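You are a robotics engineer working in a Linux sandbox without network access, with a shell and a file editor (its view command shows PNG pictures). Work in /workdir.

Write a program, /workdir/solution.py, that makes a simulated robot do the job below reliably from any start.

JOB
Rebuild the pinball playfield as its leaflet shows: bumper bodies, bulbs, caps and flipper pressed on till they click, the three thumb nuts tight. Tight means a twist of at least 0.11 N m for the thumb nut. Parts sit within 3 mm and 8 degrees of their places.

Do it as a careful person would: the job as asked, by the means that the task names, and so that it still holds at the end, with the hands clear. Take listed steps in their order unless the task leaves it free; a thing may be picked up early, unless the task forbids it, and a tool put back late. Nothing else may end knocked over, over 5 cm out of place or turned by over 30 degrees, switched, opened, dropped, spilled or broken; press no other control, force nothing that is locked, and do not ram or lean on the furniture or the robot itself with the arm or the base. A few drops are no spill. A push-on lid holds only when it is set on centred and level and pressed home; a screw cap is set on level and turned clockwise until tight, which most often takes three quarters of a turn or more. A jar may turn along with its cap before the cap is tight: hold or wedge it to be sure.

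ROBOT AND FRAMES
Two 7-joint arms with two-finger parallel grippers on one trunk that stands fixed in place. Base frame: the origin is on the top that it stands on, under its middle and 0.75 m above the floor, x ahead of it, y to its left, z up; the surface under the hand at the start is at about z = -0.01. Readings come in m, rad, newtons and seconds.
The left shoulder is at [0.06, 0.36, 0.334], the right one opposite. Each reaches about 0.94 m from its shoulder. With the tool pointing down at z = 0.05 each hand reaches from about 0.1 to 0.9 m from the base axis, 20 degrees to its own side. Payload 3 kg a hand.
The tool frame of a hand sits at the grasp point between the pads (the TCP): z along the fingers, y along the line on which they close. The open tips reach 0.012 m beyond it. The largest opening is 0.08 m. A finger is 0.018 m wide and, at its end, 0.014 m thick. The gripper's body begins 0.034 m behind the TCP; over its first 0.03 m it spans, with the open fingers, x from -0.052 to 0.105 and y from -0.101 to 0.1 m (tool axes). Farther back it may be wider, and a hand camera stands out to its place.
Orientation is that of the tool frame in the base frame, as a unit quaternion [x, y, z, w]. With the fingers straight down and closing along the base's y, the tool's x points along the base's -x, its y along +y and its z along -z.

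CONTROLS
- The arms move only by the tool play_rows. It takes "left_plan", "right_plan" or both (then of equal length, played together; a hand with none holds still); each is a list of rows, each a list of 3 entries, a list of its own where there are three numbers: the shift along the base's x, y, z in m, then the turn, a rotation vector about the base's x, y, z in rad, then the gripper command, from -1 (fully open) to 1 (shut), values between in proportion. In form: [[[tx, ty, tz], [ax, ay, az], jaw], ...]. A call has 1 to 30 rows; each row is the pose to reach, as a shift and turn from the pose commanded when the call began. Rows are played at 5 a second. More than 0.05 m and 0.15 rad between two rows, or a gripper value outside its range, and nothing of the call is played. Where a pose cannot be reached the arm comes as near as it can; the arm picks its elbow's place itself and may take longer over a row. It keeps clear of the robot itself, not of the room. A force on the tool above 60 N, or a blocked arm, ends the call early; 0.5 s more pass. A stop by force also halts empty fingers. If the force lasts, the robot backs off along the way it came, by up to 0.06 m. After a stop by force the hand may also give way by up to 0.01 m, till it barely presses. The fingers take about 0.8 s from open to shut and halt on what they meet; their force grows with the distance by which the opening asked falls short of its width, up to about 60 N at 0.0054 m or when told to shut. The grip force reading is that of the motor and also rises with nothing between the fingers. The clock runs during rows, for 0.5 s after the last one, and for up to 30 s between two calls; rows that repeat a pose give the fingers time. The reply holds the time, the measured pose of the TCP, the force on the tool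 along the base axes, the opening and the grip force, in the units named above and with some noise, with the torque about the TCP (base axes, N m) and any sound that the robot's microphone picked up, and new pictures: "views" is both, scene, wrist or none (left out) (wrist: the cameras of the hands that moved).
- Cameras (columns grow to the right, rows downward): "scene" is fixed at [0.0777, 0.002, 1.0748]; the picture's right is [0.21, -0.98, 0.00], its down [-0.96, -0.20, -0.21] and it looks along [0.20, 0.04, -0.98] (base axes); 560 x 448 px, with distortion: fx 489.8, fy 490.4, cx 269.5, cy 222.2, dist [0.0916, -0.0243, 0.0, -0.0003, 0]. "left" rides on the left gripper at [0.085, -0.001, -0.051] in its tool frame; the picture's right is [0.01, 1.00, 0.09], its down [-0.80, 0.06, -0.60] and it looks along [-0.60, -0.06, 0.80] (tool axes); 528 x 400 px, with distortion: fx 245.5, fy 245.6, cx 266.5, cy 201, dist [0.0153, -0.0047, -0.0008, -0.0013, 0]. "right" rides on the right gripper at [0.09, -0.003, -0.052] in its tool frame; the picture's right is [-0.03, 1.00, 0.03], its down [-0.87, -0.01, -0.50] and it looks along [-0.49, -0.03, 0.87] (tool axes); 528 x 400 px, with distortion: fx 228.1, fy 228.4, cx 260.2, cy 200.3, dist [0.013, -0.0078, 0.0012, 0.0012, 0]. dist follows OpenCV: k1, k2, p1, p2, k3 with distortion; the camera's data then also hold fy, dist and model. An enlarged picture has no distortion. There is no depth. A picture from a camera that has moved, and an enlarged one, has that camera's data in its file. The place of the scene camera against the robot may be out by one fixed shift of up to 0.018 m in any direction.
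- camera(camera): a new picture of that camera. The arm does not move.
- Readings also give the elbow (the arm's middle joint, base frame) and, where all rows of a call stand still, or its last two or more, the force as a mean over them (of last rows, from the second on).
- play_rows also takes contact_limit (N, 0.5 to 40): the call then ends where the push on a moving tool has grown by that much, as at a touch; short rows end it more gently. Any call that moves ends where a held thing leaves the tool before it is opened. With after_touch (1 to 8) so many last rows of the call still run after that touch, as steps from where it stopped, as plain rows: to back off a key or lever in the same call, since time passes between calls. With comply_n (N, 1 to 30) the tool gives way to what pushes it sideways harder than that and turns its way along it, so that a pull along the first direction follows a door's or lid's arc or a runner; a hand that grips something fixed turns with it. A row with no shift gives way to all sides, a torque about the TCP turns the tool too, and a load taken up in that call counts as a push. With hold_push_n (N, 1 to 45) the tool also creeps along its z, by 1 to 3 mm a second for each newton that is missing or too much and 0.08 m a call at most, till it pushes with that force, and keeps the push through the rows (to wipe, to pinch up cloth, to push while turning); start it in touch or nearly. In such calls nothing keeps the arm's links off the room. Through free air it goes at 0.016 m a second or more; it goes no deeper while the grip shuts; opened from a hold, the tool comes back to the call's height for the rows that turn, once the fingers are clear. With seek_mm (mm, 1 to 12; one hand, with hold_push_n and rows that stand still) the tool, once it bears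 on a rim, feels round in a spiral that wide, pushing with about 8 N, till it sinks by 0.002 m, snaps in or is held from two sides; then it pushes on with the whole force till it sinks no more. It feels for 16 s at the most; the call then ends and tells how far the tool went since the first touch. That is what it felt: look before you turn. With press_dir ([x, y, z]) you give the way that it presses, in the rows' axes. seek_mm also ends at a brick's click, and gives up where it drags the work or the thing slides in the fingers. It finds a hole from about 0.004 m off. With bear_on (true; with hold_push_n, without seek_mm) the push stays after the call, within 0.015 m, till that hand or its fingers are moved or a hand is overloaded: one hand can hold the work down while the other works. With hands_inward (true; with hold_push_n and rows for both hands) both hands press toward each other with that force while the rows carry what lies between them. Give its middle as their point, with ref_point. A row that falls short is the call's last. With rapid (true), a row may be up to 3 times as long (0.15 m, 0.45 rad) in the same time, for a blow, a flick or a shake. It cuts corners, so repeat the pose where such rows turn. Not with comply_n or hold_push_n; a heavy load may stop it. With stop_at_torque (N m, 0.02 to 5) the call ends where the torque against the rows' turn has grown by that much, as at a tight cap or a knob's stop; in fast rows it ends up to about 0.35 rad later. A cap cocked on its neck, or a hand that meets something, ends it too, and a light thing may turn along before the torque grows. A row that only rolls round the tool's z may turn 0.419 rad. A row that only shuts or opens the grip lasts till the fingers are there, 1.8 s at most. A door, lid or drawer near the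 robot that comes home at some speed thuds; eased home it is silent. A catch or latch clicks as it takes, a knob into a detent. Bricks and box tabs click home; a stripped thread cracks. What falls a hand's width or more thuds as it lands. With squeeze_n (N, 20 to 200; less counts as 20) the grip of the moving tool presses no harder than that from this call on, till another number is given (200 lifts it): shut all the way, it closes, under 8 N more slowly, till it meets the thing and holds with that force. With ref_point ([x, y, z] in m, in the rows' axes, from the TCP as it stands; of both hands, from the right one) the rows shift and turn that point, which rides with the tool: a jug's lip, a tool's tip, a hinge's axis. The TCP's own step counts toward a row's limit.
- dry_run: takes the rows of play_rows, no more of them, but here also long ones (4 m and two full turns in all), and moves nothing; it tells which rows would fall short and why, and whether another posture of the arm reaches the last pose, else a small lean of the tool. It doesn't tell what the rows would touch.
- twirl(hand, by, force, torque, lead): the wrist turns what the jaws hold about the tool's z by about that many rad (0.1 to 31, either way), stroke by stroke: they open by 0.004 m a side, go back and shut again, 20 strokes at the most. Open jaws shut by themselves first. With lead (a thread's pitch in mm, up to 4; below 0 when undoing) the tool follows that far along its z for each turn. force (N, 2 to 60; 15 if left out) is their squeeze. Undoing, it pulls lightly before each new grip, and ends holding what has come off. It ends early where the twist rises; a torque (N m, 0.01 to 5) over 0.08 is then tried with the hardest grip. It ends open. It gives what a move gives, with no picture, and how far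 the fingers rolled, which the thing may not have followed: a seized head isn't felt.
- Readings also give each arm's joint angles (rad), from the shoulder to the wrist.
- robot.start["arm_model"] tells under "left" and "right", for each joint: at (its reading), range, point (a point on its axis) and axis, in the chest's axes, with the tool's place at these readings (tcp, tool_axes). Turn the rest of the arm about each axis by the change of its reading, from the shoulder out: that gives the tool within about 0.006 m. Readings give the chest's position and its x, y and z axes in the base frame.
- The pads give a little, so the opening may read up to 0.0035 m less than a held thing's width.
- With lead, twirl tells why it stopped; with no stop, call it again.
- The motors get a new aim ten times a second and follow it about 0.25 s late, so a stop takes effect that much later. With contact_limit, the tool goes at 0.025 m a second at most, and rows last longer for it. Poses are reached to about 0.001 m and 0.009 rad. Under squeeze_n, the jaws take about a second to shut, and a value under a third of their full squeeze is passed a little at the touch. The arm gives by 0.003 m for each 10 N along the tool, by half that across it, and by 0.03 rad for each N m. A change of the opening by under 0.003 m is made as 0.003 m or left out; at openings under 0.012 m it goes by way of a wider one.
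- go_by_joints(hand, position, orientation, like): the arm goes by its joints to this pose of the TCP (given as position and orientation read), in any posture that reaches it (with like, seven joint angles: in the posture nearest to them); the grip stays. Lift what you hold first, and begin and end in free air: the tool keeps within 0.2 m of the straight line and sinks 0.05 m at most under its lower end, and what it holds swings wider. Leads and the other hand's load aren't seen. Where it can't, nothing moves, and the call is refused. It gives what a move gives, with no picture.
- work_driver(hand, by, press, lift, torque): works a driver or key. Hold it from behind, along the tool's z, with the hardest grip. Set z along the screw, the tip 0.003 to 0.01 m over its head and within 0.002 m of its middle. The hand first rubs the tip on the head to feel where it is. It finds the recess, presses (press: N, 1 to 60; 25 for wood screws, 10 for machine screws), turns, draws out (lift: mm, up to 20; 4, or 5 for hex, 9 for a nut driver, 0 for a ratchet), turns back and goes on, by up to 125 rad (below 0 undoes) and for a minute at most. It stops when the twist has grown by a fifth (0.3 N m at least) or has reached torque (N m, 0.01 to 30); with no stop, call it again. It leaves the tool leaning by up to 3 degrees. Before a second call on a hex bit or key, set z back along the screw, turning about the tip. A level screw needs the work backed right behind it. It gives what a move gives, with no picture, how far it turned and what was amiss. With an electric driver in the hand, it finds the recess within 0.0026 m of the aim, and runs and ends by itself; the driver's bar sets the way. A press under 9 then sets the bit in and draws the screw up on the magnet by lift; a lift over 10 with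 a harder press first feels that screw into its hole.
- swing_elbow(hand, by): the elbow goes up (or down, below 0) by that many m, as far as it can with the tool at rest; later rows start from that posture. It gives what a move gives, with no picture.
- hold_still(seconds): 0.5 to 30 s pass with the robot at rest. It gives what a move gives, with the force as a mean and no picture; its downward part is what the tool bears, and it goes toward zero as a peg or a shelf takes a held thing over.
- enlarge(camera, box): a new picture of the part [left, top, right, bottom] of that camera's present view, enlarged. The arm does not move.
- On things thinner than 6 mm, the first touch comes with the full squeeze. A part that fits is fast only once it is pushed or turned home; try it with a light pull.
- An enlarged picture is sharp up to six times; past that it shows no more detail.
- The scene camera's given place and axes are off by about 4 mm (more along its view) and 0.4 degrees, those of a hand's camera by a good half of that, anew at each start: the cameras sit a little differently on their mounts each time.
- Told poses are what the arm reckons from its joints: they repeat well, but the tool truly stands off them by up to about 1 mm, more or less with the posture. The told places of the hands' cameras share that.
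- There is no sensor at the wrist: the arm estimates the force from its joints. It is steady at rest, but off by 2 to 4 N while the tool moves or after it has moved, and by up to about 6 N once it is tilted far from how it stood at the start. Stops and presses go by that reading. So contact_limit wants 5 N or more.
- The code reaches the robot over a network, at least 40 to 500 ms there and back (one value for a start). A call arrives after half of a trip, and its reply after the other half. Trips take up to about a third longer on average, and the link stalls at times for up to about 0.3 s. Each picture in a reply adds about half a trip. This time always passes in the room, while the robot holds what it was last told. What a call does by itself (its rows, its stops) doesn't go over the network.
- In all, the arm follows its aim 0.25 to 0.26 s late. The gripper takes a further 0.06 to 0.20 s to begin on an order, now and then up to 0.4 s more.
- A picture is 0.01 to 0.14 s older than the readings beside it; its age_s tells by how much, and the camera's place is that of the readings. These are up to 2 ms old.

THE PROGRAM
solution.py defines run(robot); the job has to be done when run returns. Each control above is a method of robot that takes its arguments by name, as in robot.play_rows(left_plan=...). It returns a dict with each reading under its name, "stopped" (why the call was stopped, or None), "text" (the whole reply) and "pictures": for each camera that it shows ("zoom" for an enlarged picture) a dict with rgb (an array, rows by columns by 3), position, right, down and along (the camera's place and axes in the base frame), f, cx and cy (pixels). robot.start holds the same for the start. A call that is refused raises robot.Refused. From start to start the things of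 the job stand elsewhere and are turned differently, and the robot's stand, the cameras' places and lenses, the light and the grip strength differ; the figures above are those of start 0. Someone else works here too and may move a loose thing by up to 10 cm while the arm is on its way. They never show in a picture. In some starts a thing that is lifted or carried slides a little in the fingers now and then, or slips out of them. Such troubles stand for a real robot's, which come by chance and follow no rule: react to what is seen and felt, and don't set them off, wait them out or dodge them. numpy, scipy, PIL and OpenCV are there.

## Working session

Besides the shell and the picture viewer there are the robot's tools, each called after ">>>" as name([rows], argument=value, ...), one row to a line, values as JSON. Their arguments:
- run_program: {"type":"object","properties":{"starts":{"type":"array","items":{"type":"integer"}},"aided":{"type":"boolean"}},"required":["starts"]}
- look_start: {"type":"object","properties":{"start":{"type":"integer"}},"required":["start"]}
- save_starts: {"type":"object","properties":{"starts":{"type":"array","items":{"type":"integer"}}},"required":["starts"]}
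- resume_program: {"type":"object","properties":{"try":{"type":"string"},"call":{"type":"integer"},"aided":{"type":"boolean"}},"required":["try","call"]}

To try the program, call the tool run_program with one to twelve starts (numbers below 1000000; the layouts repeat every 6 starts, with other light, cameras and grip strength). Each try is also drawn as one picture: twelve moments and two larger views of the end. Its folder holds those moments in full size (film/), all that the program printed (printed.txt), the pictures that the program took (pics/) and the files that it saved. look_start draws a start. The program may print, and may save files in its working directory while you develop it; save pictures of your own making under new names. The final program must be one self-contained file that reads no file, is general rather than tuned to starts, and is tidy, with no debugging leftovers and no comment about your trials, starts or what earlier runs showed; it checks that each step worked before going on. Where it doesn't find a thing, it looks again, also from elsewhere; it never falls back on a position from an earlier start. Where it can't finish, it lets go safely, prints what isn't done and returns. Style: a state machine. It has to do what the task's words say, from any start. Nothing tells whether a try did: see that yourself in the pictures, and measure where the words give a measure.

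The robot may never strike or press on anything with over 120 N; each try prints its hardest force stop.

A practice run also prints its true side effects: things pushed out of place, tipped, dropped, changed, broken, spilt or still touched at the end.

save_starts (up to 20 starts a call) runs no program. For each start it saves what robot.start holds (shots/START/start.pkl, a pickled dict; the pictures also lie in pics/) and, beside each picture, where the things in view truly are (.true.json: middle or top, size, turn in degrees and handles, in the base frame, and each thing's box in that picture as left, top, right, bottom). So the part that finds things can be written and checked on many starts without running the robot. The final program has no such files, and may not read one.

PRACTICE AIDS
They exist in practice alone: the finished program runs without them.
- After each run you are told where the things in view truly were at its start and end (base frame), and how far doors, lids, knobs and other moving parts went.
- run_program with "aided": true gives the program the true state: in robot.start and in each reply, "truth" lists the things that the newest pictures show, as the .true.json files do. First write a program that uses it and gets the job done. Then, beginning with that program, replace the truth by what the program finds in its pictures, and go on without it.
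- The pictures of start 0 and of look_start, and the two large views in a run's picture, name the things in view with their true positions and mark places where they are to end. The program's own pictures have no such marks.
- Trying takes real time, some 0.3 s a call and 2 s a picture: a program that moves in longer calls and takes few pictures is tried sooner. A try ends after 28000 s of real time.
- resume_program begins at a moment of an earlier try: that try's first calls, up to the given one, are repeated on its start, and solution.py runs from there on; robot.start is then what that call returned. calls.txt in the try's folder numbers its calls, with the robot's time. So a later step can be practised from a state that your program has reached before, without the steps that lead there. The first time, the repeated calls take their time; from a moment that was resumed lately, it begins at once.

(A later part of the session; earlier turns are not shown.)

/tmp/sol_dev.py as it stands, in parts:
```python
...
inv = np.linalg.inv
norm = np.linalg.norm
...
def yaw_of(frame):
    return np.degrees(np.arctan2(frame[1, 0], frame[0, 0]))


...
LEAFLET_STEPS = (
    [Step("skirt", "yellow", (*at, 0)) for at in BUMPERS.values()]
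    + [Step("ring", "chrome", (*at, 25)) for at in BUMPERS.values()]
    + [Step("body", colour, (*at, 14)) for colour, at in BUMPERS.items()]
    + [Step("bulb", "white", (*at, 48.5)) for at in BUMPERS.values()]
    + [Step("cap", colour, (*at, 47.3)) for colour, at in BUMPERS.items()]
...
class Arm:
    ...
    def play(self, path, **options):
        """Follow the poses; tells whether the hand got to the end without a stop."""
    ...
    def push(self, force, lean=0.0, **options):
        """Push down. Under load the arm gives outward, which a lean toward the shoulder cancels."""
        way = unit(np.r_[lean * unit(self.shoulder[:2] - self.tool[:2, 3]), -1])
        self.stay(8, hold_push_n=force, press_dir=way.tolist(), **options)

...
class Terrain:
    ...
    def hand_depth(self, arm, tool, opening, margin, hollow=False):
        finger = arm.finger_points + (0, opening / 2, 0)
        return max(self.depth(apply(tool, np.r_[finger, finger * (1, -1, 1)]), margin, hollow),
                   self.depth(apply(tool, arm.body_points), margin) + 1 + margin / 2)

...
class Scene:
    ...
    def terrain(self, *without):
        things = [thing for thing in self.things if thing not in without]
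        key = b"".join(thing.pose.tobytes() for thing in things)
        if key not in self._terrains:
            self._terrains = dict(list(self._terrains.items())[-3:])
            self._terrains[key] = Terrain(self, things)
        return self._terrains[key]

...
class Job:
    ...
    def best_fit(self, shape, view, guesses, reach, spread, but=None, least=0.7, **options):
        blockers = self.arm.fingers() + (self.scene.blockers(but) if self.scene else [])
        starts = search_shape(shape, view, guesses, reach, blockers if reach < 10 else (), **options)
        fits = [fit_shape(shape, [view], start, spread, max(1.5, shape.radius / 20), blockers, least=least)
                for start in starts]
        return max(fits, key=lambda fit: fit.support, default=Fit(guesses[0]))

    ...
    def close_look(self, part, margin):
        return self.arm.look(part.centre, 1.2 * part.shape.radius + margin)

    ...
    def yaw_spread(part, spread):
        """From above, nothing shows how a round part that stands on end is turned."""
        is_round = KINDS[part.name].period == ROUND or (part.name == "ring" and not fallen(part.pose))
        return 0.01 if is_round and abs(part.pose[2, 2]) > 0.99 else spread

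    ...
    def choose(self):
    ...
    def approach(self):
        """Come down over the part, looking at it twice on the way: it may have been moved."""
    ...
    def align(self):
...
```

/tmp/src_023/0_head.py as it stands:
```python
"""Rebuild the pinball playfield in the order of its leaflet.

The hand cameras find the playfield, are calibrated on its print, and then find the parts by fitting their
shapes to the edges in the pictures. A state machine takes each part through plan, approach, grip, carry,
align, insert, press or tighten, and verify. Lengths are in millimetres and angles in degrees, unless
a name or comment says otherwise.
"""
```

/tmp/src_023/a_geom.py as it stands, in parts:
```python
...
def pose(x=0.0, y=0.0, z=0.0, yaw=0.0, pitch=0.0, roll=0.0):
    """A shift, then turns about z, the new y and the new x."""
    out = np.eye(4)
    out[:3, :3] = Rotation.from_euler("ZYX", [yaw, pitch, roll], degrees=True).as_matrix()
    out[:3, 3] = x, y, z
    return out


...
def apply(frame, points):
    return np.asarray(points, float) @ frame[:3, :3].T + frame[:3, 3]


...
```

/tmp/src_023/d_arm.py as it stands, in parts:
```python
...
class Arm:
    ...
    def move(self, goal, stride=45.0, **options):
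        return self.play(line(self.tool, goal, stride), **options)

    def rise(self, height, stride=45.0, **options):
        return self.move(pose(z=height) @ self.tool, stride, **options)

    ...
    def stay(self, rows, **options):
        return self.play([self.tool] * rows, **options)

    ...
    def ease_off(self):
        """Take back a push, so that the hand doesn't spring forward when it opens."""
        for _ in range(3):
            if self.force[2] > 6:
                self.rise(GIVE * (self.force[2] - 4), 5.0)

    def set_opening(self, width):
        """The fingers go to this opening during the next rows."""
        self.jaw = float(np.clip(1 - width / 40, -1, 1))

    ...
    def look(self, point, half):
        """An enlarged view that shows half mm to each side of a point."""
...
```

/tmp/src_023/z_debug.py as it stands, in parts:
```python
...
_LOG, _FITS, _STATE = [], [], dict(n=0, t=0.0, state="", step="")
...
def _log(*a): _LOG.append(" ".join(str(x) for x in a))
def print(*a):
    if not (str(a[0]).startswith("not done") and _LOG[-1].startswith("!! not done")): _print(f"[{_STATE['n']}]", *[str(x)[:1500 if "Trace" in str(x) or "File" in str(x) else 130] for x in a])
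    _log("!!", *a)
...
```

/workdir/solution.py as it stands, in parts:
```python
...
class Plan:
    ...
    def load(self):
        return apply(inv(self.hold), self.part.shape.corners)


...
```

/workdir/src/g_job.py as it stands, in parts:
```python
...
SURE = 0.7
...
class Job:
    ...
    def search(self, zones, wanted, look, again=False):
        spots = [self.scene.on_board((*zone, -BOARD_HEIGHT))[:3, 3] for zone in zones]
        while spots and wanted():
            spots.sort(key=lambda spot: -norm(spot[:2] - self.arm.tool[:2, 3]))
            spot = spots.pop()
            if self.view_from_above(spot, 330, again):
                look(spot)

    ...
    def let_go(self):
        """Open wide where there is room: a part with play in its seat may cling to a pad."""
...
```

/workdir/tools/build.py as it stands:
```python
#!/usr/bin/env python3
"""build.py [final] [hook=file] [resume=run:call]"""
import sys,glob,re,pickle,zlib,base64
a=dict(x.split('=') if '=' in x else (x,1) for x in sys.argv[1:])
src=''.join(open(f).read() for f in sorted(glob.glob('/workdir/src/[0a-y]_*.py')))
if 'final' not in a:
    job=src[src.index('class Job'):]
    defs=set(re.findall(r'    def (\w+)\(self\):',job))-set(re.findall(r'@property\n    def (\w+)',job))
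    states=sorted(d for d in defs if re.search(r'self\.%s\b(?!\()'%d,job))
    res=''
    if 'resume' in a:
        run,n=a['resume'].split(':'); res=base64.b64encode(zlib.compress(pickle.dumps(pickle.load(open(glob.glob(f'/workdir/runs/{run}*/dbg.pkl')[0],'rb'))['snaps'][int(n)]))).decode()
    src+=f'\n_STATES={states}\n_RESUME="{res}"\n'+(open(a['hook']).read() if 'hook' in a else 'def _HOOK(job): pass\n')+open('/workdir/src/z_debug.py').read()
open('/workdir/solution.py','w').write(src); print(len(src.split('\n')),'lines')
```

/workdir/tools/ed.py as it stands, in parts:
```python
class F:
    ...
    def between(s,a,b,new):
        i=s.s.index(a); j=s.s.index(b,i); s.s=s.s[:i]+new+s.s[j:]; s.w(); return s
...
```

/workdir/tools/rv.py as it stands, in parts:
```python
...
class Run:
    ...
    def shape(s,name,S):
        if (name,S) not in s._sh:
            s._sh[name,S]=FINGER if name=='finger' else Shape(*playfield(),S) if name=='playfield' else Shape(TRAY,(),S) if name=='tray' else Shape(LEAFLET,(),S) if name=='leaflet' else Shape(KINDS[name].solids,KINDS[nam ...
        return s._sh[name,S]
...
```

View /tmp/v.png

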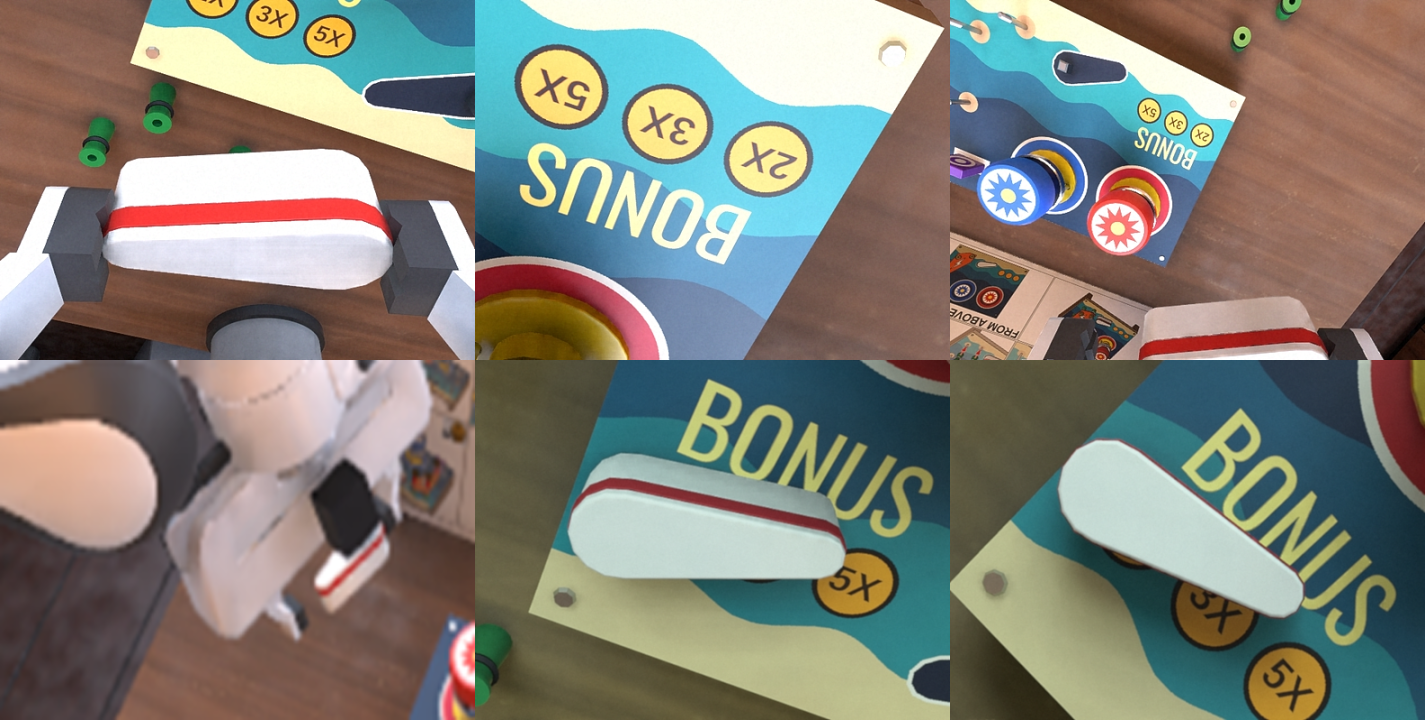

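```bash
cd /workdir && grep -n "truth" src/z_debug.py /tmp/hook_drop.py | head -5; python3 - <<'EOF'
import json,glob
f=glob.glob('/workdir/shots/*/pics/*.true.json')[0]; d=json.load(open(f)); print(str(d)[:600])
EOF
cat > /tmp/exp.py <<'EOF'

def truth(robot,name='white flipper'):
    r=robot.camera(camera='left'); T=r['truth']
    T=T if isinstance(T,list) else T.get('things',T)
    for t in T:
        if name in str(t.get('name',t)): return t
    print('not seen',str(T)[:300])
def run(robot):
    arm=Arm(robot,'left',[]); arm.set_opening(0); base=arm.tool.copy()
    t=truth(robot); print(t)
    arm.ease_off(); arm.set_opening(77); arm.stay(2); print(truth(robot)); arm.rise(25,12.); print(truth(robot))
    for dz in (0,-1,-2,-3,-4):
        arm.move(pose(z=dz)@base,6.); print(dz,arm.force,arm.tool[2,3]); arm.move(pose(z=25)@base,12.); print(truth(robot))
EOF
cat src/0_head.py src/a_geom.py src/b_kit.py src/c_vision.py src/d_arm.py /tmp/exp.py > solution.py
```

```text
src/z_debug.py:21:            r.pop("truth", None)
src/z_debug.py:91:        _STATE["start"] = {k: v for k, v in r.start.items() if k not in ("pictures", "truth", "text")}
{'time_s': 0.0, 'things': [{'name': 'bumper skirt', 'centre': [0.384, 0.201, -0.001], 'size': [0.057, 0.057, 0.014], 'yaw': -78.0, 'tilt': 0, 'foot_top_z': [-0.008, 0.006], 'box': [198, 164, 228, 192]}, {'name': 'bumper ring', 'centre': [0.498, -0.227, 0.025], 'size': [0.055, 0.055, 0.059], 'yaw': -100.0, 'tilt': 0, 'foot_top_z': [-0.004, 0.055], 'box': [439, 193, 472, 224]}, {'name': 'bumper skirt', 'centre': [0.333, 0.341, -0.001], 'size': [0.057, 0.057, 0.014], 'yaw': -123.0, 'tilt': 0, 'foot_top_z': [-0.008, 0.006], 'box': [121, 157, 151, 185]}, {'name': 'bumper ring', 'centre': [0.483, -0
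```

>>> resume_program(try="runs/026_start51", call=455, aided=true)

```text
start 51: the program ran to its end; ended at 721 s after 24 calls; force stops 0; side effects: pin flipper is still touched; picture: runs/027_start51/film.png
truly, at the start (base frame, m): bumper skirt middle [0.384, 0.201, -0.001], turned -78.0 degrees; bumper ring middle [0.498, -0.227, 0.025], turned -100.0 degrees; bumper skirt middle [0.333, 0.341, -0.001], turned -123.0 degrees; bumper ring middle [0.483, -0.315, 0.025], turned -100.0 degrees; green post middle [0.237, 0.167, 0.005], turned 103.0 degrees; green post middle [0.233, 0.077, 0.005], turned 89.0 degrees; green post middle [0.273, 0.134, 0.005], turned 56.0 degrees; slingshot shield middle [0.339, -0.216, 0.004], turned -100.0 degrees; purple target middle [0.41, -0.302, 0.02], turned -100.0 degrees; red bumper body middle [0.484, 0.203, 0.011], turned 90.0 degrees; white bulb middle [0.429, -0.191, 0.014], turned 80.0 degrees; red bumper cap middle [0.563, 0.157, 0.003], turned 78.0 degrees; blue bumper body middle [0.498, 0.27, 0.011], turned 84.0 degrees; white bulb middle [0.422, -0.235, 0.014], turned 80.0 degrees; blue bumper cap middle [0.602, 0.299, 0.003], turned 105.0 degrees; thumb nut middle [0.188, 0.005, -0.001], turned 90.0 degrees
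truly, at the end (base frame, m): bumper skirt middle [0.449, 0.069, 0.038], turned -99.0 degrees; bumper ring middle [0.45, 0.07, 0.035], turned -100.0 degrees; bumper skirt middle [0.444, -0.021, 0.038], turned -100.0 degrees; bumper ring middle [0.444, -0.021, 0.035], turned -100.0 degrees; green post middle [0.237, 0.167, 0.005], turned 103.0 degrees; green post middle [0.233, 0.077, 0.005], turned 89.0 degrees; green post middle [0.273, 0.134, 0.005], turned 56.0 degrees; slingshot shield middle [0.339, -0.216, 0.004], turned -100.0 degrees; purple target middle [0.449, -0.1, 0.041], turned -100.0 degrees; red bumper body middle [0.449, 0.069, 0.064], turned 77.0 degrees; red bumper cap middle [0.449, 0.069, 0.089], turned 65.0 degrees; blue bumper cap middle [0.444, -0.021, 0.089], turned 58.0 degrees; thumb nut middle [0.188, 0.005, -0.001], turned 90.0 degrees; thumb nut middle [0.275, -0.061, -0.001], turned 108.0 degrees; thumb nut middle [0.234, -0.19, -0.001], turned 75.0 degrees; white flipper middle [0.365, 0.103, 0.066], turned -100.0 degrees
er ring', 'centre': [0.45, 0.07, 0.035], 'size': [0.055, 0.055, 0.059], 'yaw': -100.0, 'tilt': 1, 'foot_top_z': [0.005, 0.065]}, {'name': 'b
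None
not seen [{'name': 'bumper skirt', 'centre': [0.449, 0.069, 0.038], 'size': [0.057, 0.057, 0.014], 'yaw': -99.0, 'tilt': 0, 'foot_top_z': [0.031, 0.045]}, {'name': 'bumper ring', 'centre': [0.45, 0.07, 0.035], 'size': [0.055, 0.055, 0.059], 'yaw': -100.0, 'tilt': 1, 'foot_top_z': [0.005, 0.065]}, {'name': 'b
None
not seen [{'name': 'bumper skirt', 'centre': [0.449, 0.069, 0.038], 'size': [0.057, 0.057, 0.014], 'yaw': -99.0, 'tilt': 0, 'foot_top_z': [0.031, 0.045]}, {'name': 'bumper ring', 'centre': [0.45, 0.07, 0.035], 'size': [0.055, 0.055, 0.059], 'yaw': -100.0, 'tilt': 1, 'foot_top_z': [0.005, 0.065]}, {'name': 'b
None
0 [-1.2  0.6  2.1] 52.8
not seen [{'name': 'bumper skirt', 'centre': [0.449, 0.069, 0.038], 'size': [0.057, 0.057, 0.014], 'yaw': -99.0, 'tilt': 0, 'foot_top_z': [0.031, 0.045]}, {'name': 'bumper ring', 'centre': [0.45, 0.07, 0.035], 'size': [0.055, 0.055, 0.059], 'yaw': -100.0, 'tilt': 1, 'foot_top_z': [0.005, 0.065]}, {'name': 'b
None
-1 [1.7 1.7 3.5] 52.699999999999996
not seen [{'name': 'bumper skirt', 'centre': [0.449, 0.069, 0.038], 'size': [0.057, 0.057, 0.014], 'yaw': -99.0, 'tilt': 0, 'foot_top_z': [0.031, 0.045]}, {'name': 'bumper ring', 'centre': [0.45, 0.07, 0.035], 'size': [0.055, 0.055, 0.059], 'yaw': -100.0, 'tilt': 1, 'foot_top_z': [0.005, 0.065]}, {'name': 'b
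None
-2 [-1.4 -1.   4.7] 52.400000000000006
not seen [{'name': 'bumper skirt', 'centre': [0.449, 0.069, 0.038], 'size': [0.057, 0.057, 0.014], 'yaw': -99.0, 'tilt': 0, 'foot_top_z': [0.031, 0.045]}, {'name': 'bumper ring', 'centre': [0.45, 0.07, 0.035], 'size': [0.055, 0.055, 0.059], 'yaw': -100.0, 'tilt': 1, 'foot_top_z': [0.005, 0.065]}, {'name': 'b
None
-3 [-1.3  0.9  7.8] 52.1
not seen [{'name': 'bumper skirt', 'centre': [0.449, 0.069, 0.038], 'size': [0.057, 0.057, 0.014], 'yaw': -99.0, 'tilt': 0, 'foot_top_z': [0.031, 0.045]}, {'name': 'bumper ring', 'centre': [0.45, 0.07, 0.035], 'size': [0.055, 0.055, 0.059], 'yaw': -100.0, 'tilt': 1, 'foot_top_z': [0.005, 0.065]}, {'name': 'b
None
-4 [-2.5 -0.2  6.9] 52.0
not seen [{'name': 'bumper skirt', 'centre': [0.449, 0.069, 0.038], 'size': [0.057, 0.057, 0.014], 'yaw': -99.0, 'tilt': 0, 'foot_top_z': [0.031, 0.045]}, {'name': 'bumper ring', 'centre': [0.45, 0.07, 0.035], 'size': [0.055, 0.055, 0.059], 'yaw': -100.0, 'tilt': 1, 'foot_top_z': [0.005, 0.065]}, {'name': 'b
None
```

```bash
cd /workdir && cat > /tmp/exp.py <<'EOF'

def run(robot):
    arm=Arm(robot,'left',[]); arm.set_opening(0); base=arm.tool.copy(); ims=[]
    def pad(side=1):
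        ims.append(arm.look(apply(arm.tool,(0,side*arm.width/2,6)),18).picture['rgb'])
    def st(tag): print(tag,arm.force.round(1),round(arm.tool[2,3]-base[2,3],1),round(arm.width,1))
    pad(); pad(-1)
    arm.ease_off(); arm.set_opening(77); arm.stay(2); pad(); pad(-1)
    for dz in (-4,-6,-8,-10):
        arm.move(pose(z=dz)@base,1.); st(dz)
        if arm.tool[2,3]<base[2,3]-3: break
    pad(); arm.rise(25,12.); pad()
    cv2.imwrite('pads.png',np.vstack([np.hstack(ims[:3]),np.hstack(ims[3:])])[...,::-1])
EOF
cat src/0_head.py src/a_geom.py src/b_kit.py src/c_vision.py src/d_arm.py /tmp/exp.py > solution.py
```

```text
(no output)
```

>>> resume_program(try="runs/026_start51", call=455, aided=true)

```text
start 51: the program ran to its end; ended at 708 s after 12 calls; force stops 1, the hardest at 60 N; side effects: the hand isn't clear of pin flipper; picture: runs/028_start51/film.png
truly, at the start (base frame, m): bumper skirt middle [0.384, 0.201, -0.001], turned -78.0 degrees; bumper ring middle [0.498, -0.227, 0.025], turned -100.0 degrees; bumper skirt middle [0.333, 0.341, -0.001], turned -123.0 degrees; bumper ring middle [0.483, -0.315, 0.025], turned -100.0 degrees; green post middle [0.237, 0.167, 0.005], turned 103.0 degrees; green post middle [0.233, 0.077, 0.005], turned 89.0 degrees; green post middle [0.273, 0.134, 0.005], turned 56.0 degrees; slingshot shield middle [0.339, -0.216, 0.004], turned -100.0 degrees; purple target middle [0.41, -0.302, 0.02], turned -100.0 degrees; red bumper body middle [0.484, 0.203, 0.011], turned 90.0 degrees; white bulb middle [0.429, -0.191, 0.014], turned 80.0 degrees; red bumper cap middle [0.563, 0.157, 0.003], turned 78.0 degrees; blue bumper body middle [0.498, 0.27, 0.011], turned 84.0 degrees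; white bulb middle [0.422, -0.235, 0.014], turned 80.0 degrees; blue bumper cap middle [0.602, 0.299, 0.003], turned 105.0 degrees; thumb nut middle [0.188, 0.005, -0.001], turned 90.0 degrees
truly, at the end (base frame, m): bumper skirt middle [0.449, 0.069, 0.038], turned -99.0 degrees; bumper ring middle [0.45, 0.07, 0.035], turned -100.0 degrees; bumper skirt middle [0.444, -0.021, 0.038], turned -100.0 degrees; bumper ring middle [0.444, -0.021, 0.035], turned -100.0 degrees; green post middle [0.237, 0.167, 0.005], turned 103.0 degrees; green post middle [0.233, 0.077, 0.005], turned 89.0 degrees; green post middle [0.273, 0.134, 0.005], turned 56.0 degrees; slingshot shield middle [0.339, -0.216, 0.004], turned -100.0 degrees; purple target middle [0.449, -0.1, 0.041], turned -100.0 degrees; red bumper body middle [0.449, 0.069, 0.064], turned 77.0 degrees; red bumper cap middle [0.449, 0.069, 0.089], turned 65.0 degrees; blue bumper cap middle [0.444, -0.021, 0.089], turned 58.0 degrees; thumb nut middle [0.188, 0.005, -0.001], turned 90.0 degrees; thumb nut middle [0.275, -0.061, -0.001], turned 108.0 degrees; thumb nut middle [0.234, -0.19, -0.001], turned 75.0 degrees; white flipper middle [0.373, 0.105, 0.042], turned -108.0 degrees
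-4 [-0.3 -2.4 12.8] -1.2 77.2
-6 [-0.5 -0.3  1.3] -9.3 76.9
```

View /workdir/runs/028_start51/pads.png

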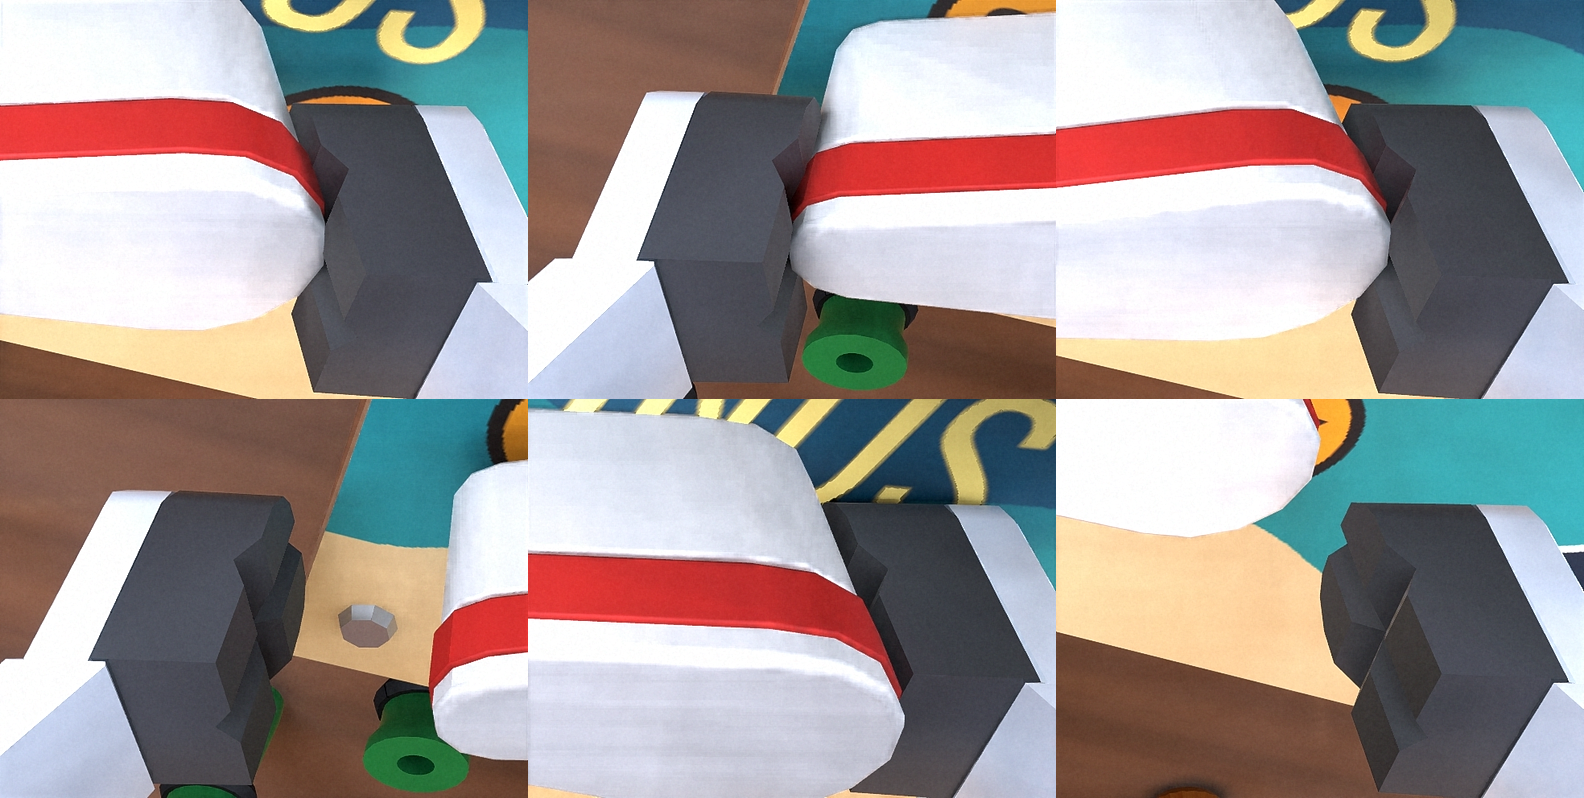

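```bash
cd /workdir && sed -n 60,109p src/z_debug.py | cut -c1-260; cat /tmp/hook_drop.py | cut -c1-200; grep "== choose" runs/026_start51/log.txt | sed -n 10,14p
```

```text
                leaflet=sc.named('leaflet')[0].shape.radius / 200, things=[(t.name, t.pose, t.colour, t.loose) for t in sc.things[1:]], left=len(job.steps), places=list(sc.pick_up_places), lost=[(t.name, t.pose, t.colour) for t in job.lost], start=_STATE["star
def _wrap_state(name):
    g = getattr(Job, name)
    def w(self):
        _STATE["state"] = name; _STATE["step"] = str(self.step) if self.steps else ""
        if name == "choose": _SNAPS[_STATE["n"]] = _snap(self)
        _log(f"== {name} {_STATE['step']} (after call {_STATE['n']})"); t = time.process_time()
        try: out = g(self)
        finally:
            if name in ("align", "sink_in", "start_thread") and self.in_hand is not None: _log("   off", _six(inv(self.goal) @ self.arm.tool @ self.in_hand))
            if name == "verify" and _FITS: _log("   seated", _six(inv(self.goal) @ _FITS[-1]["pose"]))
        if name == "calibrate": _log("   scale", self.scene.scale, _six(self.scene.board.pose), *[_six(a.correction) for a in self.arms])
        if name == "survey": _log("   missing", self.scene.missing())
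        if name == "choose" and self.plan: _log("   plan", round(self.plan.cost, 1), self.plan.arm.name, self.plan.action.upper(), _six(self.plan.part.pose @ self.plan.hold @ DOWN), _six(self.plan.goal @ self.plan.hold @ DOWN), "cpu %.1f" % (time.process_time(
        return out
    w.__name__ = name
    setattr(Job, name, w)
_shp = Job.see_held_part
def _see_held(self):
    b = self.in_hand; ok = _shp(self); c = self.plan.part.shape.centre
    _log("   held", ok, np.r_[apply(self.in_hand, c) - apply(b, c), np.degrees(turn_between(b, self.in_hand))]); return ok
Job.see_held_part = _see_held
for _n in _STATES + ['sink_in']: _wrap_state(_n)
def run(robot):
    r = _Robot(robot)
    try:
        if _RESUME:
            s = pickle.loads(zlib.decompress(base64.b64decode(_RESUME)))
            st = dict(s["start"])
            st["pictures"] = {h: dict(p, rgb=np.zeros((400, 528, 3), np.uint8)) for h, p in s["start"]["pictures"].items()}
            r.start = st
        _STATE["start"] = {k: v for k, v in r.start.items() if k not in ("pictures", "truth", "text")}
        _STATE["start"]["pictures"] = {h: {k: v for k, v in p.items() if k != "rgb"} for h, p in r.start["pictures"].items()}
        job = _STATE["job"] = Job(r)
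        if _RESUME:
            now = r.hold_still(seconds=0.5)
            for a, c, m, j in zip(job.arms, s["corr"], s["mount"], s["jaw"]): a.correction, a.mount, a.jaw = c, m, j; a._read(now)
            job.arm = getattr(job, s["arm"]); sc = job.scene = Scene(s["board"], s["scale"], job.arms)
            sh = dict(sc.shapes, leaflet=Shape(LEAFLET, (), s['leaflet']), tray=Shape(TRAY, (), sc.scale))
            sc.things += [Thing(n, sh[n], T, c, l) for n, T, c, l in s["things"]]
            sc.pick_up_places = s.get("places", []); job.lost = [Thing(n, sh[n], T, c, True) for n, T, c in s.get("lost", [])]
            job.steps = job.steps[len(job.steps) - s["left"]:]
            job.find_playfield = lambda: job.choose
        _HOOK(job)
        job.run()
    except BaseException:
        print(traceback.format_exc()[-1500:])
    finally:
        open("log.txt", "w").write("\n".join(_LOG)); pickle.dump(dict(fits=_FITS, snaps=_SNAPS, pics=_PICS, extra=_EXTRA), open("dbg.pkl", "wb"))
        _print("calls", _STATE["n"], "t", _STATE["t"], "cpu", round(time.process_time()))
def _HOOK(job):
    g = np.random.default_rng(int(abs(job.left.mount[0, 3]) * 1e4) + SEED); done = set(); carry = job.carry
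    def dropper():
        arm, plan = job.arm, job.plan
        if len(job.steps) in done or job.step.name not in NAMES: return carry()
        done.add(len(job.steps))
        top = job.scene.above(arm.tool, plan.load); job.travel(top)
        path = job.scene.route(arm, job.scene.above(plan.goal @ plan.hold, plan.load), plan.part, plan.load)[1:int(g.integers(3, 5))]
        path = [p @ pose(pitch=min(i + 1, 3) * 5) for i, p in enumerate(path)]
        path = [arm.tool] * int(g.integers(0, 3)) + [f for a, b in zip([arm.tool] + path, path) for f in line(a, b, 48.0)]
        arm.set_opening(min(80, plan.width + 14))
        arm.play(path); arm.stay(3)
        _log("DROP", job.step.name); plan.part.pose = arm.tool @ job.in_hand; job.in_hand = None; job.lose(plan.part)
        raise Trouble(f"dropped {job.step.name}")
    job.carry = dropper
    finish = job.finish
    def skip():
        if len(job.steps) <= 1: return finish()
        print("SKIP", job.step)
        if job.in_hand is not None:
            job.arm.rise(job.scene.table - job.arm.tool[2, 3], 5.0, contact_limit=7); job.let_go()
        at, name = job.step.seat[:2], job.step.name
        job.steps = [s for s in job.steps if s.seat[:2] != at and not (name == "post" and s.name in ("shield", "nut"))]; job.tries = 0; job.failures = []; job.lost = []
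        return job.choose
    job.finish = skip
== choose blue cap at (17, 52) (after call 376)
== choose purple target at (95, 70) (after call 412)
== choose white flipper at (26, -56) (after call 437)
== choose white flipper at (26, -56) (after call 458)
== choose white flipper at (26, -56) (after call 466)
```

```bash
cd /workdir && cat > /tmp/hook_cling.py <<'EOF'
def _HOOK(job):
    g = np.random.default_rng(1)
    def trial():
        sc = job.scene
        for name, count in NAMES:
            step = next(s for s in LEAFLET_STEPS if s.name == name); job.steps = [step]; job.failures = []; job.lost = []; job.tries = 0
            Job.choose(job); job.approach(); arm, plan = job.arm, job.plan; part = plan.part; hold = plan.hold.copy(); home = part.pose.copy()
            res = {s: [] for s in SQ}
            for i in range(count):
                s = SQ[i % len(SQ)]
                tool = part.pose @ hold @ pose(g.normal(0, .5), 0, g.normal(0, .3), g.normal(0, .5) if name in ('flipper', 'ring', 'target', 'shield') else g.uniform(-8, 8))
                arm.move(tool, 8.0); arm.set_opening(0); arm.stay(2, squeeze_n=s); w = arm.width
                job.in_hand = inv(arm.tool) @ part.pose; job.in_hand[1, 3] = inv(hold)[1, 3]
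                back = home @ inv(job.in_hand)
                arm.play([pose(z=6) @ arm.tool, pose(z=6) @ back, pose(z=2) @ back]); arm.rise(-4, 1.0, contact_limit=8); arm.push(12)
                slid = back[2, 3] - arm.tool[2, 3]; arm.ease_off()
                at = arm.tool.copy(); part.pose = pose(*(at @ job.in_hand)[:2, 3], home[2, 3], yaw_of(at @ job.in_hand)); job.in_hand = None
                arm.set_opening(plan.width + 13); arm.stay(2); arm.rise(25, 12.0)
                before = part.pose.copy(); view = job.close_look(part, 12)
                fit = job.best_fit(part.shape, view, [before], 9, (3, 3, .4, .5, .5, job.yaw_spread(part, 5)), part, least=.4)
                if fit.support > .5:
                    part.pose = fit.pose; res[s].append(f"{(fit.pose - before)[:3, 3] @ at[:3, 1]:.0f}" + (f"s{slid:.0f}" if slid > 1.2 else ""))
                else:
                    res[s].append("UP")
                    arm.move(pose(z=3) @ at, 8.0); arm.push(25); arm.ease_off(); arm.move(pose(z=25) @ at, 12.0)
                    fit = job.best_fit(part.shape, job.close_look(part, 16), [before @ pose(yaw=y) for y in (0, -8, 8)], 12, (3, 3, .4, .5, .5, job.yaw_spread(part, 5)), part, least=.4)
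                    if fit.support < .5: print(name, res, "lost"); return None
                    part.pose = fit.pose
                _log("CL", name, s, res[s][-1], w - plan.width)
            for s in SQ: print(name, s, *res[s])
    job.find_playfield = trial
EOF
(echo "NAMES=[('flipper',48)]; SQ=(20,35,200)"; cat /tmp/hook_cling.py) > /tmp/h.py; python3 tools/build.py hook=/tmp/h.py resume=026_start51:437
```

```text
2004 lines
```

>>> resume_program(try="runs/026_start51", call=437, aided=true)

```text
start 51: the program ran to its end; ended at 1405 s after 524 calls; force stops 2, the hardest at 63 N; side effects: the hand isn't clear of pin flipper; picture: runs/029_start51/film.png
truly, at the start (base frame, m): bumper skirt middle [0.384, 0.201, -0.001], turned -78.0 degrees; bumper ring middle [0.498, -0.227, 0.025], turned -100.0 degrees; bumper skirt middle [0.333, 0.341, -0.001], turned -123.0 degrees; bumper ring middle [0.483, -0.315, 0.025], turned -100.0 degrees; green post middle [0.237, 0.167, 0.005], turned 103.0 degrees; green post middle [0.233, 0.077, 0.005], turned 89.0 degrees; green post middle [0.273, 0.134, 0.005], turned 56.0 degrees; slingshot shield middle [0.339, -0.216, 0.004], turned -100.0 degrees; purple target middle [0.41, -0.302, 0.02], turned -100.0 degrees; red bumper body middle [0.484, 0.203, 0.011], turned 90.0 degrees; white bulb middle [0.429, -0.191, 0.014], turned 80.0 degrees; red bumper cap middle [0.563, 0.157, 0.003], turned 78.0 degrees; blue bumper body middle [0.498, 0.27, 0.011], turned 84.0 degrees; white bulb middle [0.422, -0.235, 0.014], turned 80.0 degrees; blue bumper cap middle [0.602, 0.299, 0.003], turned 105.0 degrees; thumb nut middle [0.188, 0.005, -0.001], turned 90.0 degrees
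truly, at the end (base frame, m): bumper skirt middle [0.449, 0.069, 0.038], turned -99.0 degrees; green post middle [0.237, 0.167, 0.005], turned 103.0 degrees; green post middle [0.233, 0.077, 0.005], turned 89.0 degrees; green post middle [0.273, 0.134, 0.005], turned 56.0 degrees; slingshot shield middle [0.339, -0.216, 0.004], turned -100.0 degrees; red bumper body middle [0.449, 0.069, 0.064], turned 77.0 degrees; red bumper cap middle [0.449, 0.069, 0.089], turned 65.0 degrees; blue bumper body middle [0.444, -0.021, 0.064], turned 54.0 degrees; blue bumper cap middle [0.444, -0.021, 0.089], turned 58.0 degrees; thumb nut middle [0.188, 0.005, -0.001], turned 90.0 degrees; thumb nut middle [0.275, -0.061, -0.001], turned 108.0 degrees; thumb nut middle [0.234, -0.19, -0.001], turned 75.0 degrees; white flipper middle [0.324, -0.32, 0.003], turned -52.0 degrees; cream wheel middle [0.306, -0.602, 0.01], turned -88.0 degrees; leaflet middle [0.516, -0.869, 0.116], turned -100.0 degrees
[524] flipper 20 0 6 -0 1 0 0 0 0 0 0 0 0 -0 UP 0 0
[524] flipper 35 0 0 5 0 0 0 0 0 -0 -7 0 0 UP UP 0 0
[524] flipper 200 1 5 0 0 0 0 1 -5 5 5 0 UP -0 -7 UP 0
calls 524 t 1404.7 cpu 15
```

```bash
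cd /workdir && grep "== choose" runs/026_start51/log.txt | head -1; grep -B9 "CL flipper.*UP" runs/029_start51/log.txt | grep "hold_push_n': 25" | cut -c1-220; N=$(grep "== choose" runs/026_start51/log.txt | head -1 | grep -o "call [0-9]*" | cut -c6-); (echo "NAMES=[('skirt',14),('body',14),('cap',14),('post',14),('nut',14)]; SQ=(200,)"; cat /tmp/hook_cling.py) > /tmp/h.py; python3 tools/build.py hook=/tmp/h.py resume=026_start51:$N
```

```text
== choose yellow skirt at (-75, 42) (after call 85)
 376 t1199.3 play_ l (8, [0.0, 0.0, 0.0]) {'hold_push_n': 25, 'press_dir': [-0.0, 0.0, -1.0]} P [324.8, -324.2, 5.2] F [-0.4, 1.6, 1.7] w 74.7  STOP stopped in row 6 (left hand): the force on the tool passed its limit at
 401 t1234.8 play_ l (8, [0.0, 0.0, 0.0]) {'hold_push_n': 25, 'press_dir': [-0.0, 0.0, -1.0]} P [324.7, -323.2, 4.2] F [-1.7, 8.7, 24.6] w 75.0  
 428 t1272.4 play_ l (8, [0.0, 0.0, 0.0]) {'hold_push_n': 25, 'press_dir': [-0.0, 0.0, -1.0]} P [325.6, -322.1, 4.3] F [-3.4, 11.8, 24.3] w 75.3  
 445 t1294.4 play_ l (8, [0.0, 0.0, 0.0]) {'hold_push_n': 25, 'press_dir': [-0.0, 0.0, -1.0]} P [325.1, -322.5, 5.0] F [0.0, 2.2, 1.5] w 75.0  STOP stopped in row 5 (left hand): the force on the tool passed its limit at 
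 489 t1357.4 play_ l (8, [0.0, 0.0, 0.0]) {'hold_push_n': 25, 'press_dir': [-0.0, 0.0, -1.0]} P [325.3, -322.3, 4.1] F [-1.2, 10.0, 24.5] w 75.0  
2004 lines
```

>>> resume_program(try="runs/026_start51", call=85, aided=true)

```text
start 51: the program ran to its end; ended at 1123 s after 701 calls; force stops 2, the hardest at 60 N; side effects: the hand isn't clear of pin nut0; picture: runs/030_start51/film.png
truly, at the start (base frame, m): bumper skirt middle [0.384, 0.201, -0.001], turned -78.0 degrees; bumper ring middle [0.498, -0.227, 0.025], turned -100.0 degrees; bumper skirt middle [0.333, 0.341, -0.001], turned -123.0 degrees; bumper ring middle [0.483, -0.315, 0.025], turned -100.0 degrees; green post middle [0.237, 0.167, 0.005], turned 103.0 degrees; green post middle [0.233, 0.077, 0.005], turned 89.0 degrees; green post middle [0.273, 0.134, 0.005], turned 56.0 degrees; slingshot shield middle [0.339, -0.216, 0.004], turned -100.0 degrees; purple target middle [0.41, -0.302, 0.02], turned -100.0 degrees; red bumper body middle [0.484, 0.203, 0.011], turned 90.0 degrees; white bulb middle [0.429, -0.191, 0.014], turned 80.0 degrees; red bumper cap middle [0.563, 0.157, 0.003], turned 78.0 degrees; blue bumper body middle [0.498, 0.27, 0.011], turned 84.0 degrees; white bulb middle [0.422, -0.235, 0.014], turned 80.0 degrees; blue bumper cap middle [0.602, 0.299, 0.003], turned 105.0 degrees; thumb nut middle [0.188, 0.005, -0.001], turned 90.0 degrees
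truly, at the end (base frame, m): bumper skirt middle [0.385, 0.201, -0.001], turned -77.0 degrees; bumper skirt middle [0.333, 0.341, -0.001], turned -123.0 degrees; green post middle [0.237, 0.167, 0.005], turned 103.0 degrees; green post middle [0.233, 0.078, 0.005], turned 87.0 degrees; green post middle [0.273, 0.134, 0.005], turned 56.0 degrees; slingshot shield middle [0.339, -0.216, 0.004], turned -100.0 degrees; red bumper body middle [0.485, 0.203, 0.011], turned 89.0 degrees; red bumper cap middle [0.564, 0.157, 0.003], turned 87.0 degrees; blue bumper body middle [0.498, 0.27, 0.011], turned 84.0 degrees; blue bumper cap middle [0.602, 0.299, 0.003], turned 105.0 degrees; thumb nut middle [0.188, 0.006, -0.001], turned 88.0 degrees; thumb nut middle [0.275, -0.061, -0.001], turned 108.0 degrees; thumb nut middle [0.234, -0.19, -0.001], turned 75.0 degrees
[136] skirt 200 0 0 -1 0 0 0 0 0 1 0 0 0 0 0
[271] body 200 0 1 0 1 0 0 1 1 0 1 1 -0 1 1
[425] cap 200 -0 0 -0 8 1 7 0 UP 0 -6 UP 2 0 0
[565] post 200 -0 0 0 -0 0 -0 0 0 0 0 0 -0 0 0
[701] nut 200 -0 0 0 0 -0 -0 0 0 -0 -0 0 -0 0 0
calls 701 t 1122.3 cpu 23
```

```bash
cd /workdir && cat > tools/e_.py <<'EOF'
from ed import *
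F('g_job.py').between('    def let_go(self):','    # Mounting it','''    def let_go(self):
        """Open wide where there is room, and rise. A part that is wedged in a pad's groove is wiped off downward."""
        arm, plan = self.arm, self.plan
        arm.ease_off()
        low, plan.part.pose, self.in_hand = arm.tool, arm.tool @ self.in_hand, None
        narrow = max(plan.width + 5, arm.width + 6, 14)
        has_room = self.scene.terrain(plan.part).hand_depth(arm, low, narrow + 10, 3) <= 0
        arm.set_opening(narrow + 10 * has_room)
        arm.stay(2)
        arm.rise(25, 12.0)
        for dip in (6, 8, 10):
            if not self.came_along(plan.part, arm.tool @ inv(low) @ plan.part.pose):
                return
            arm.move(low, 5.0)
            arm.rise(-dip, 1.0)
            arm.move(pose(z=25) @ low, 12.0)

    def came_along(self, part, raised):
        """Whether the part hangs at the raised pose; if it doesn't, note where it stands."""
        view = self.arm.look(part.centre + (0, 0, 12), 1.2 * part.shape.radius + 18)
        spread = (3, 3, 0.5, 1, 1, self.yaw_spread(part, 5))
        left, hanging = (self.best_fit(part.shape, view, [frame], 9, spread, part, least=0.4)
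                         for frame in (part.pose, raised))
        if left.support > max(SURE, hanging.support):
            part.pose = left.pose
        return hanging.support > max(0.5, left.support)

''')
EOF
python3 tools/e_.py; python3 - <<'EOF'
import re,glob
for d in sorted(glob.glob('/workdir/runs/026_*')):
    P=[list(map(float,re.search(r'\[(.*?)\]',l)[1].split()))[:4] for l in open(d+'/log.txt').read().split('== survey')[1].split('\n') if ' playfield ' in l and 'fit#' in l]
    import numpy as np; P=np.array(P); print(d[-2:],(np.median(P[-5:],0)-np.median(P[:5],0)).round(1),end=' | ')
EOF
sed -n '/^def search_shape/,/^def /p' src/c_vision.py
```

```text
41 [-0.   0.9 -0.1 -0. ] | 42 [-0.2 -0.1 -0.1  0. ] | 43 [ 0.1 -0.1  0.1  0. ] | 44 [-0.2  0.6  0.  -0. ] | 45 [ 0.  -0.5 -0.   0. ] | 46 [ 0.7  0.1 -0.4 -0. ] | 47 [-0.   0.6  0.1 -0. ] | 48 [-0.2  0.6 -0.1  0. ] | 49 [ 0.7 -0.4 -0.2  0. ] | 50 [-0.4 -0.5 -0.  -0. ] | 51 [-0.   0.3 -0.1  0. ] | 52 [ 0.5 -0.3  0.  -0. ] | def search_shape(shape, view, guesses, reach, blockers=(), detail=28, keep=4):
    """Slide each guessed pose over the picture, by up to reach mm; return those that match best.

    The picture is shrunk till the shape has a radius of `detail` pixels.
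    """
    zoom = view.pixels_per_mm(apply(guesses[0], shape.centre))
    shrink = min(1.0, detail / (shape.radius * zoom))
    small = cv2.resize(view.rgb, None, fx=shrink, fy=shrink, interpolation=cv2.INTER_AREA)
    tensor = gradient_tensor(small, 0.6)
    energy = tensor[..., 0] + tensor[..., 2] + 1e-6
    span = int(reach * zoom * shrink) + 1
    maps = []
    for a in np.arange(12) * np.pi / 12:
        across = tensor @ np.float32([np.cos(a) ** 2, np.cos(a) * np.sin(a), np.sin(a) ** 2])
        match = ((across / energy) ** 4 - 0.27) * energy / (energy + 3)
        maps.append(np.pad(cv2.GaussianBlur(match, (0, 0), 0.6), span + 1))
    windows = np.lib.stride_tricks.sliding_window_view(np.array(maps), (2 * span + 1,) * 2, (1, 2))
    ranked = []
    for guess in guesses:
        _, pixels, normals = view.outline(shape, guess, blockers)
        if len(pixels) < 10:
            continue
        cols, rows = np.round((pixels + 0.5) * shrink + 0.5).astype(int).T
        bins = np.round(np.arctan2(normals[:, 1], normals[:, 0]) * 12 / np.pi).astype(int) % 12
        score = windows[bins, rows, cols].sum(0) / (len(pixels) + 40)
        centre = apply(guess, shape.centre)
        for _ in range(1 if len(guesses) > keep else keep):
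            _, best, _, where = cv2.minMaxLoc(score)
            cv2.circle(score, where, 3, -1.0, -1)
            moved = view.on_level(view.project(centre) + (np.array(where) - span) / shrink, centre[2])
            ranked.append((best, pose(*(moved - centre)) @ guess))
    return [frame for _, frame in sorted(ranked, key=lambda r: -r[0])[:keep]]


# middle hue, hue tolerance, least saturation
HUES = {"yellow": (56, 14, 0.3), "red": (0, 22, 0.55), "blue": (220, 25, 0.35), "purple": (275, 30, 0.3),
        "green": (140, 40, 0.35), "orange": (20, 18, 0.45), "brass": (40, 25, 0.4)}
METALS = ("brass", "chrome")


def colour_mask(rgb, colour):
```

```bash
cd /workdir && cat > /tmp/h.py <<'EOF'
def _HOOK(job):
    left = {'cap': 10, 'flipper': 12}; align = job.align; came = job.came_along
    def again():
        if left.get(job.step.name, 0) > 0:
            left[job.step.name] -= 1; job.tries = 0
            return job.change_grip
        return align()
    def came_along(part, raised):
        before = part.pose; n = len(_FITS); out = came(part, raised)
        sup = [f['support'] for f in _FITS[n:]]
        _log("CAME", part.name, out, np.round(sup, 2), round(norm((part.pose - before)[:3, 3]), 1)); return out
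    job.align, job.came_along = again, came_along
    job.steps = job.steps[:3]
EOF
python3 tools/build.py hook=/tmp/h.py resume=026_start51:376
```

```text
2001 lines
```

>>> resume_program(try="runs/026_start51", call=376, aided=true)

```text
start 51: the program ran to its end; ended at 1553 s after 661 calls; force stops 0; side effects: none; picture: runs/031_start51/film.png
truly, at the start (base frame, m): bumper skirt middle [0.384, 0.201, -0.001], turned -78.0 degrees; bumper ring middle [0.498, -0.227, 0.025], turned -100.0 degrees; bumper skirt middle [0.333, 0.341, -0.001], turned -123.0 degrees; bumper ring middle [0.483, -0.315, 0.025], turned -100.0 degrees; green post middle [0.237, 0.167, 0.005], turned 103.0 degrees; green post middle [0.233, 0.077, 0.005], turned 89.0 degrees; green post middle [0.273, 0.134, 0.005], turned 56.0 degrees; slingshot shield middle [0.339, -0.216, 0.004], turned -100.0 degrees; purple target middle [0.41, -0.302, 0.02], turned -100.0 degrees; red bumper body middle [0.484, 0.203, 0.011], turned 90.0 degrees; white bulb middle [0.429, -0.191, 0.014], turned 80.0 degrees; red bumper cap middle [0.563, 0.157, 0.003], turned 78.0 degrees; blue bumper body middle [0.498, 0.27, 0.011], turned 84.0 degrees; white bulb middle [0.422, -0.235, 0.014], turned 80.0 degrees; blue bumper cap middle [0.602, 0.299, 0.003], turned 105.0 degrees; thumb nut middle [0.188, 0.005, -0.001], turned 90.0 degrees
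truly, at the end (base frame, m): bumper skirt middle [0.449, 0.069, 0.038], turned -99.0 degrees; bumper ring middle [0.45, 0.07, 0.035], turned -100.0 degrees; bumper skirt middle [0.444, -0.021, 0.038], turned -100.0 degrees; bumper ring middle [0.444, -0.021, 0.035], turned -100.0 degrees; green post middle [0.237, 0.167, 0.005], turned 103.0 degrees; green post middle [0.233, 0.077, 0.005], turned 89.0 degrees; green post middle [0.273, 0.134, 0.005], turned 56.0 degrees; slingshot shield middle [0.339, -0.216, 0.004], turned -100.0 degrees; purple target middle [0.449, -0.1, 0.041], turned -101.0 degrees; red bumper body middle [0.449, 0.069, 0.064], turned 77.0 degrees; red bumper cap middle [0.449, 0.069, 0.089], turned 65.0 degrees; blue bumper body middle [0.444, -0.021, 0.064], turned 54.0 degrees; blue bumper cap middle [0.444, -0.021, 0.089], turned 86.0 degrees; thumb nut middle [0.188, 0.005, -0.001], turned 90.0 degrees; thumb nut middle [0.275, -0.061, -0.001], turned 108.0 degrees; thumb nut middle [0.234, -0.19, -0.001], turned 75.0 degrees
calls 661 t 1553.2 cpu 79
```

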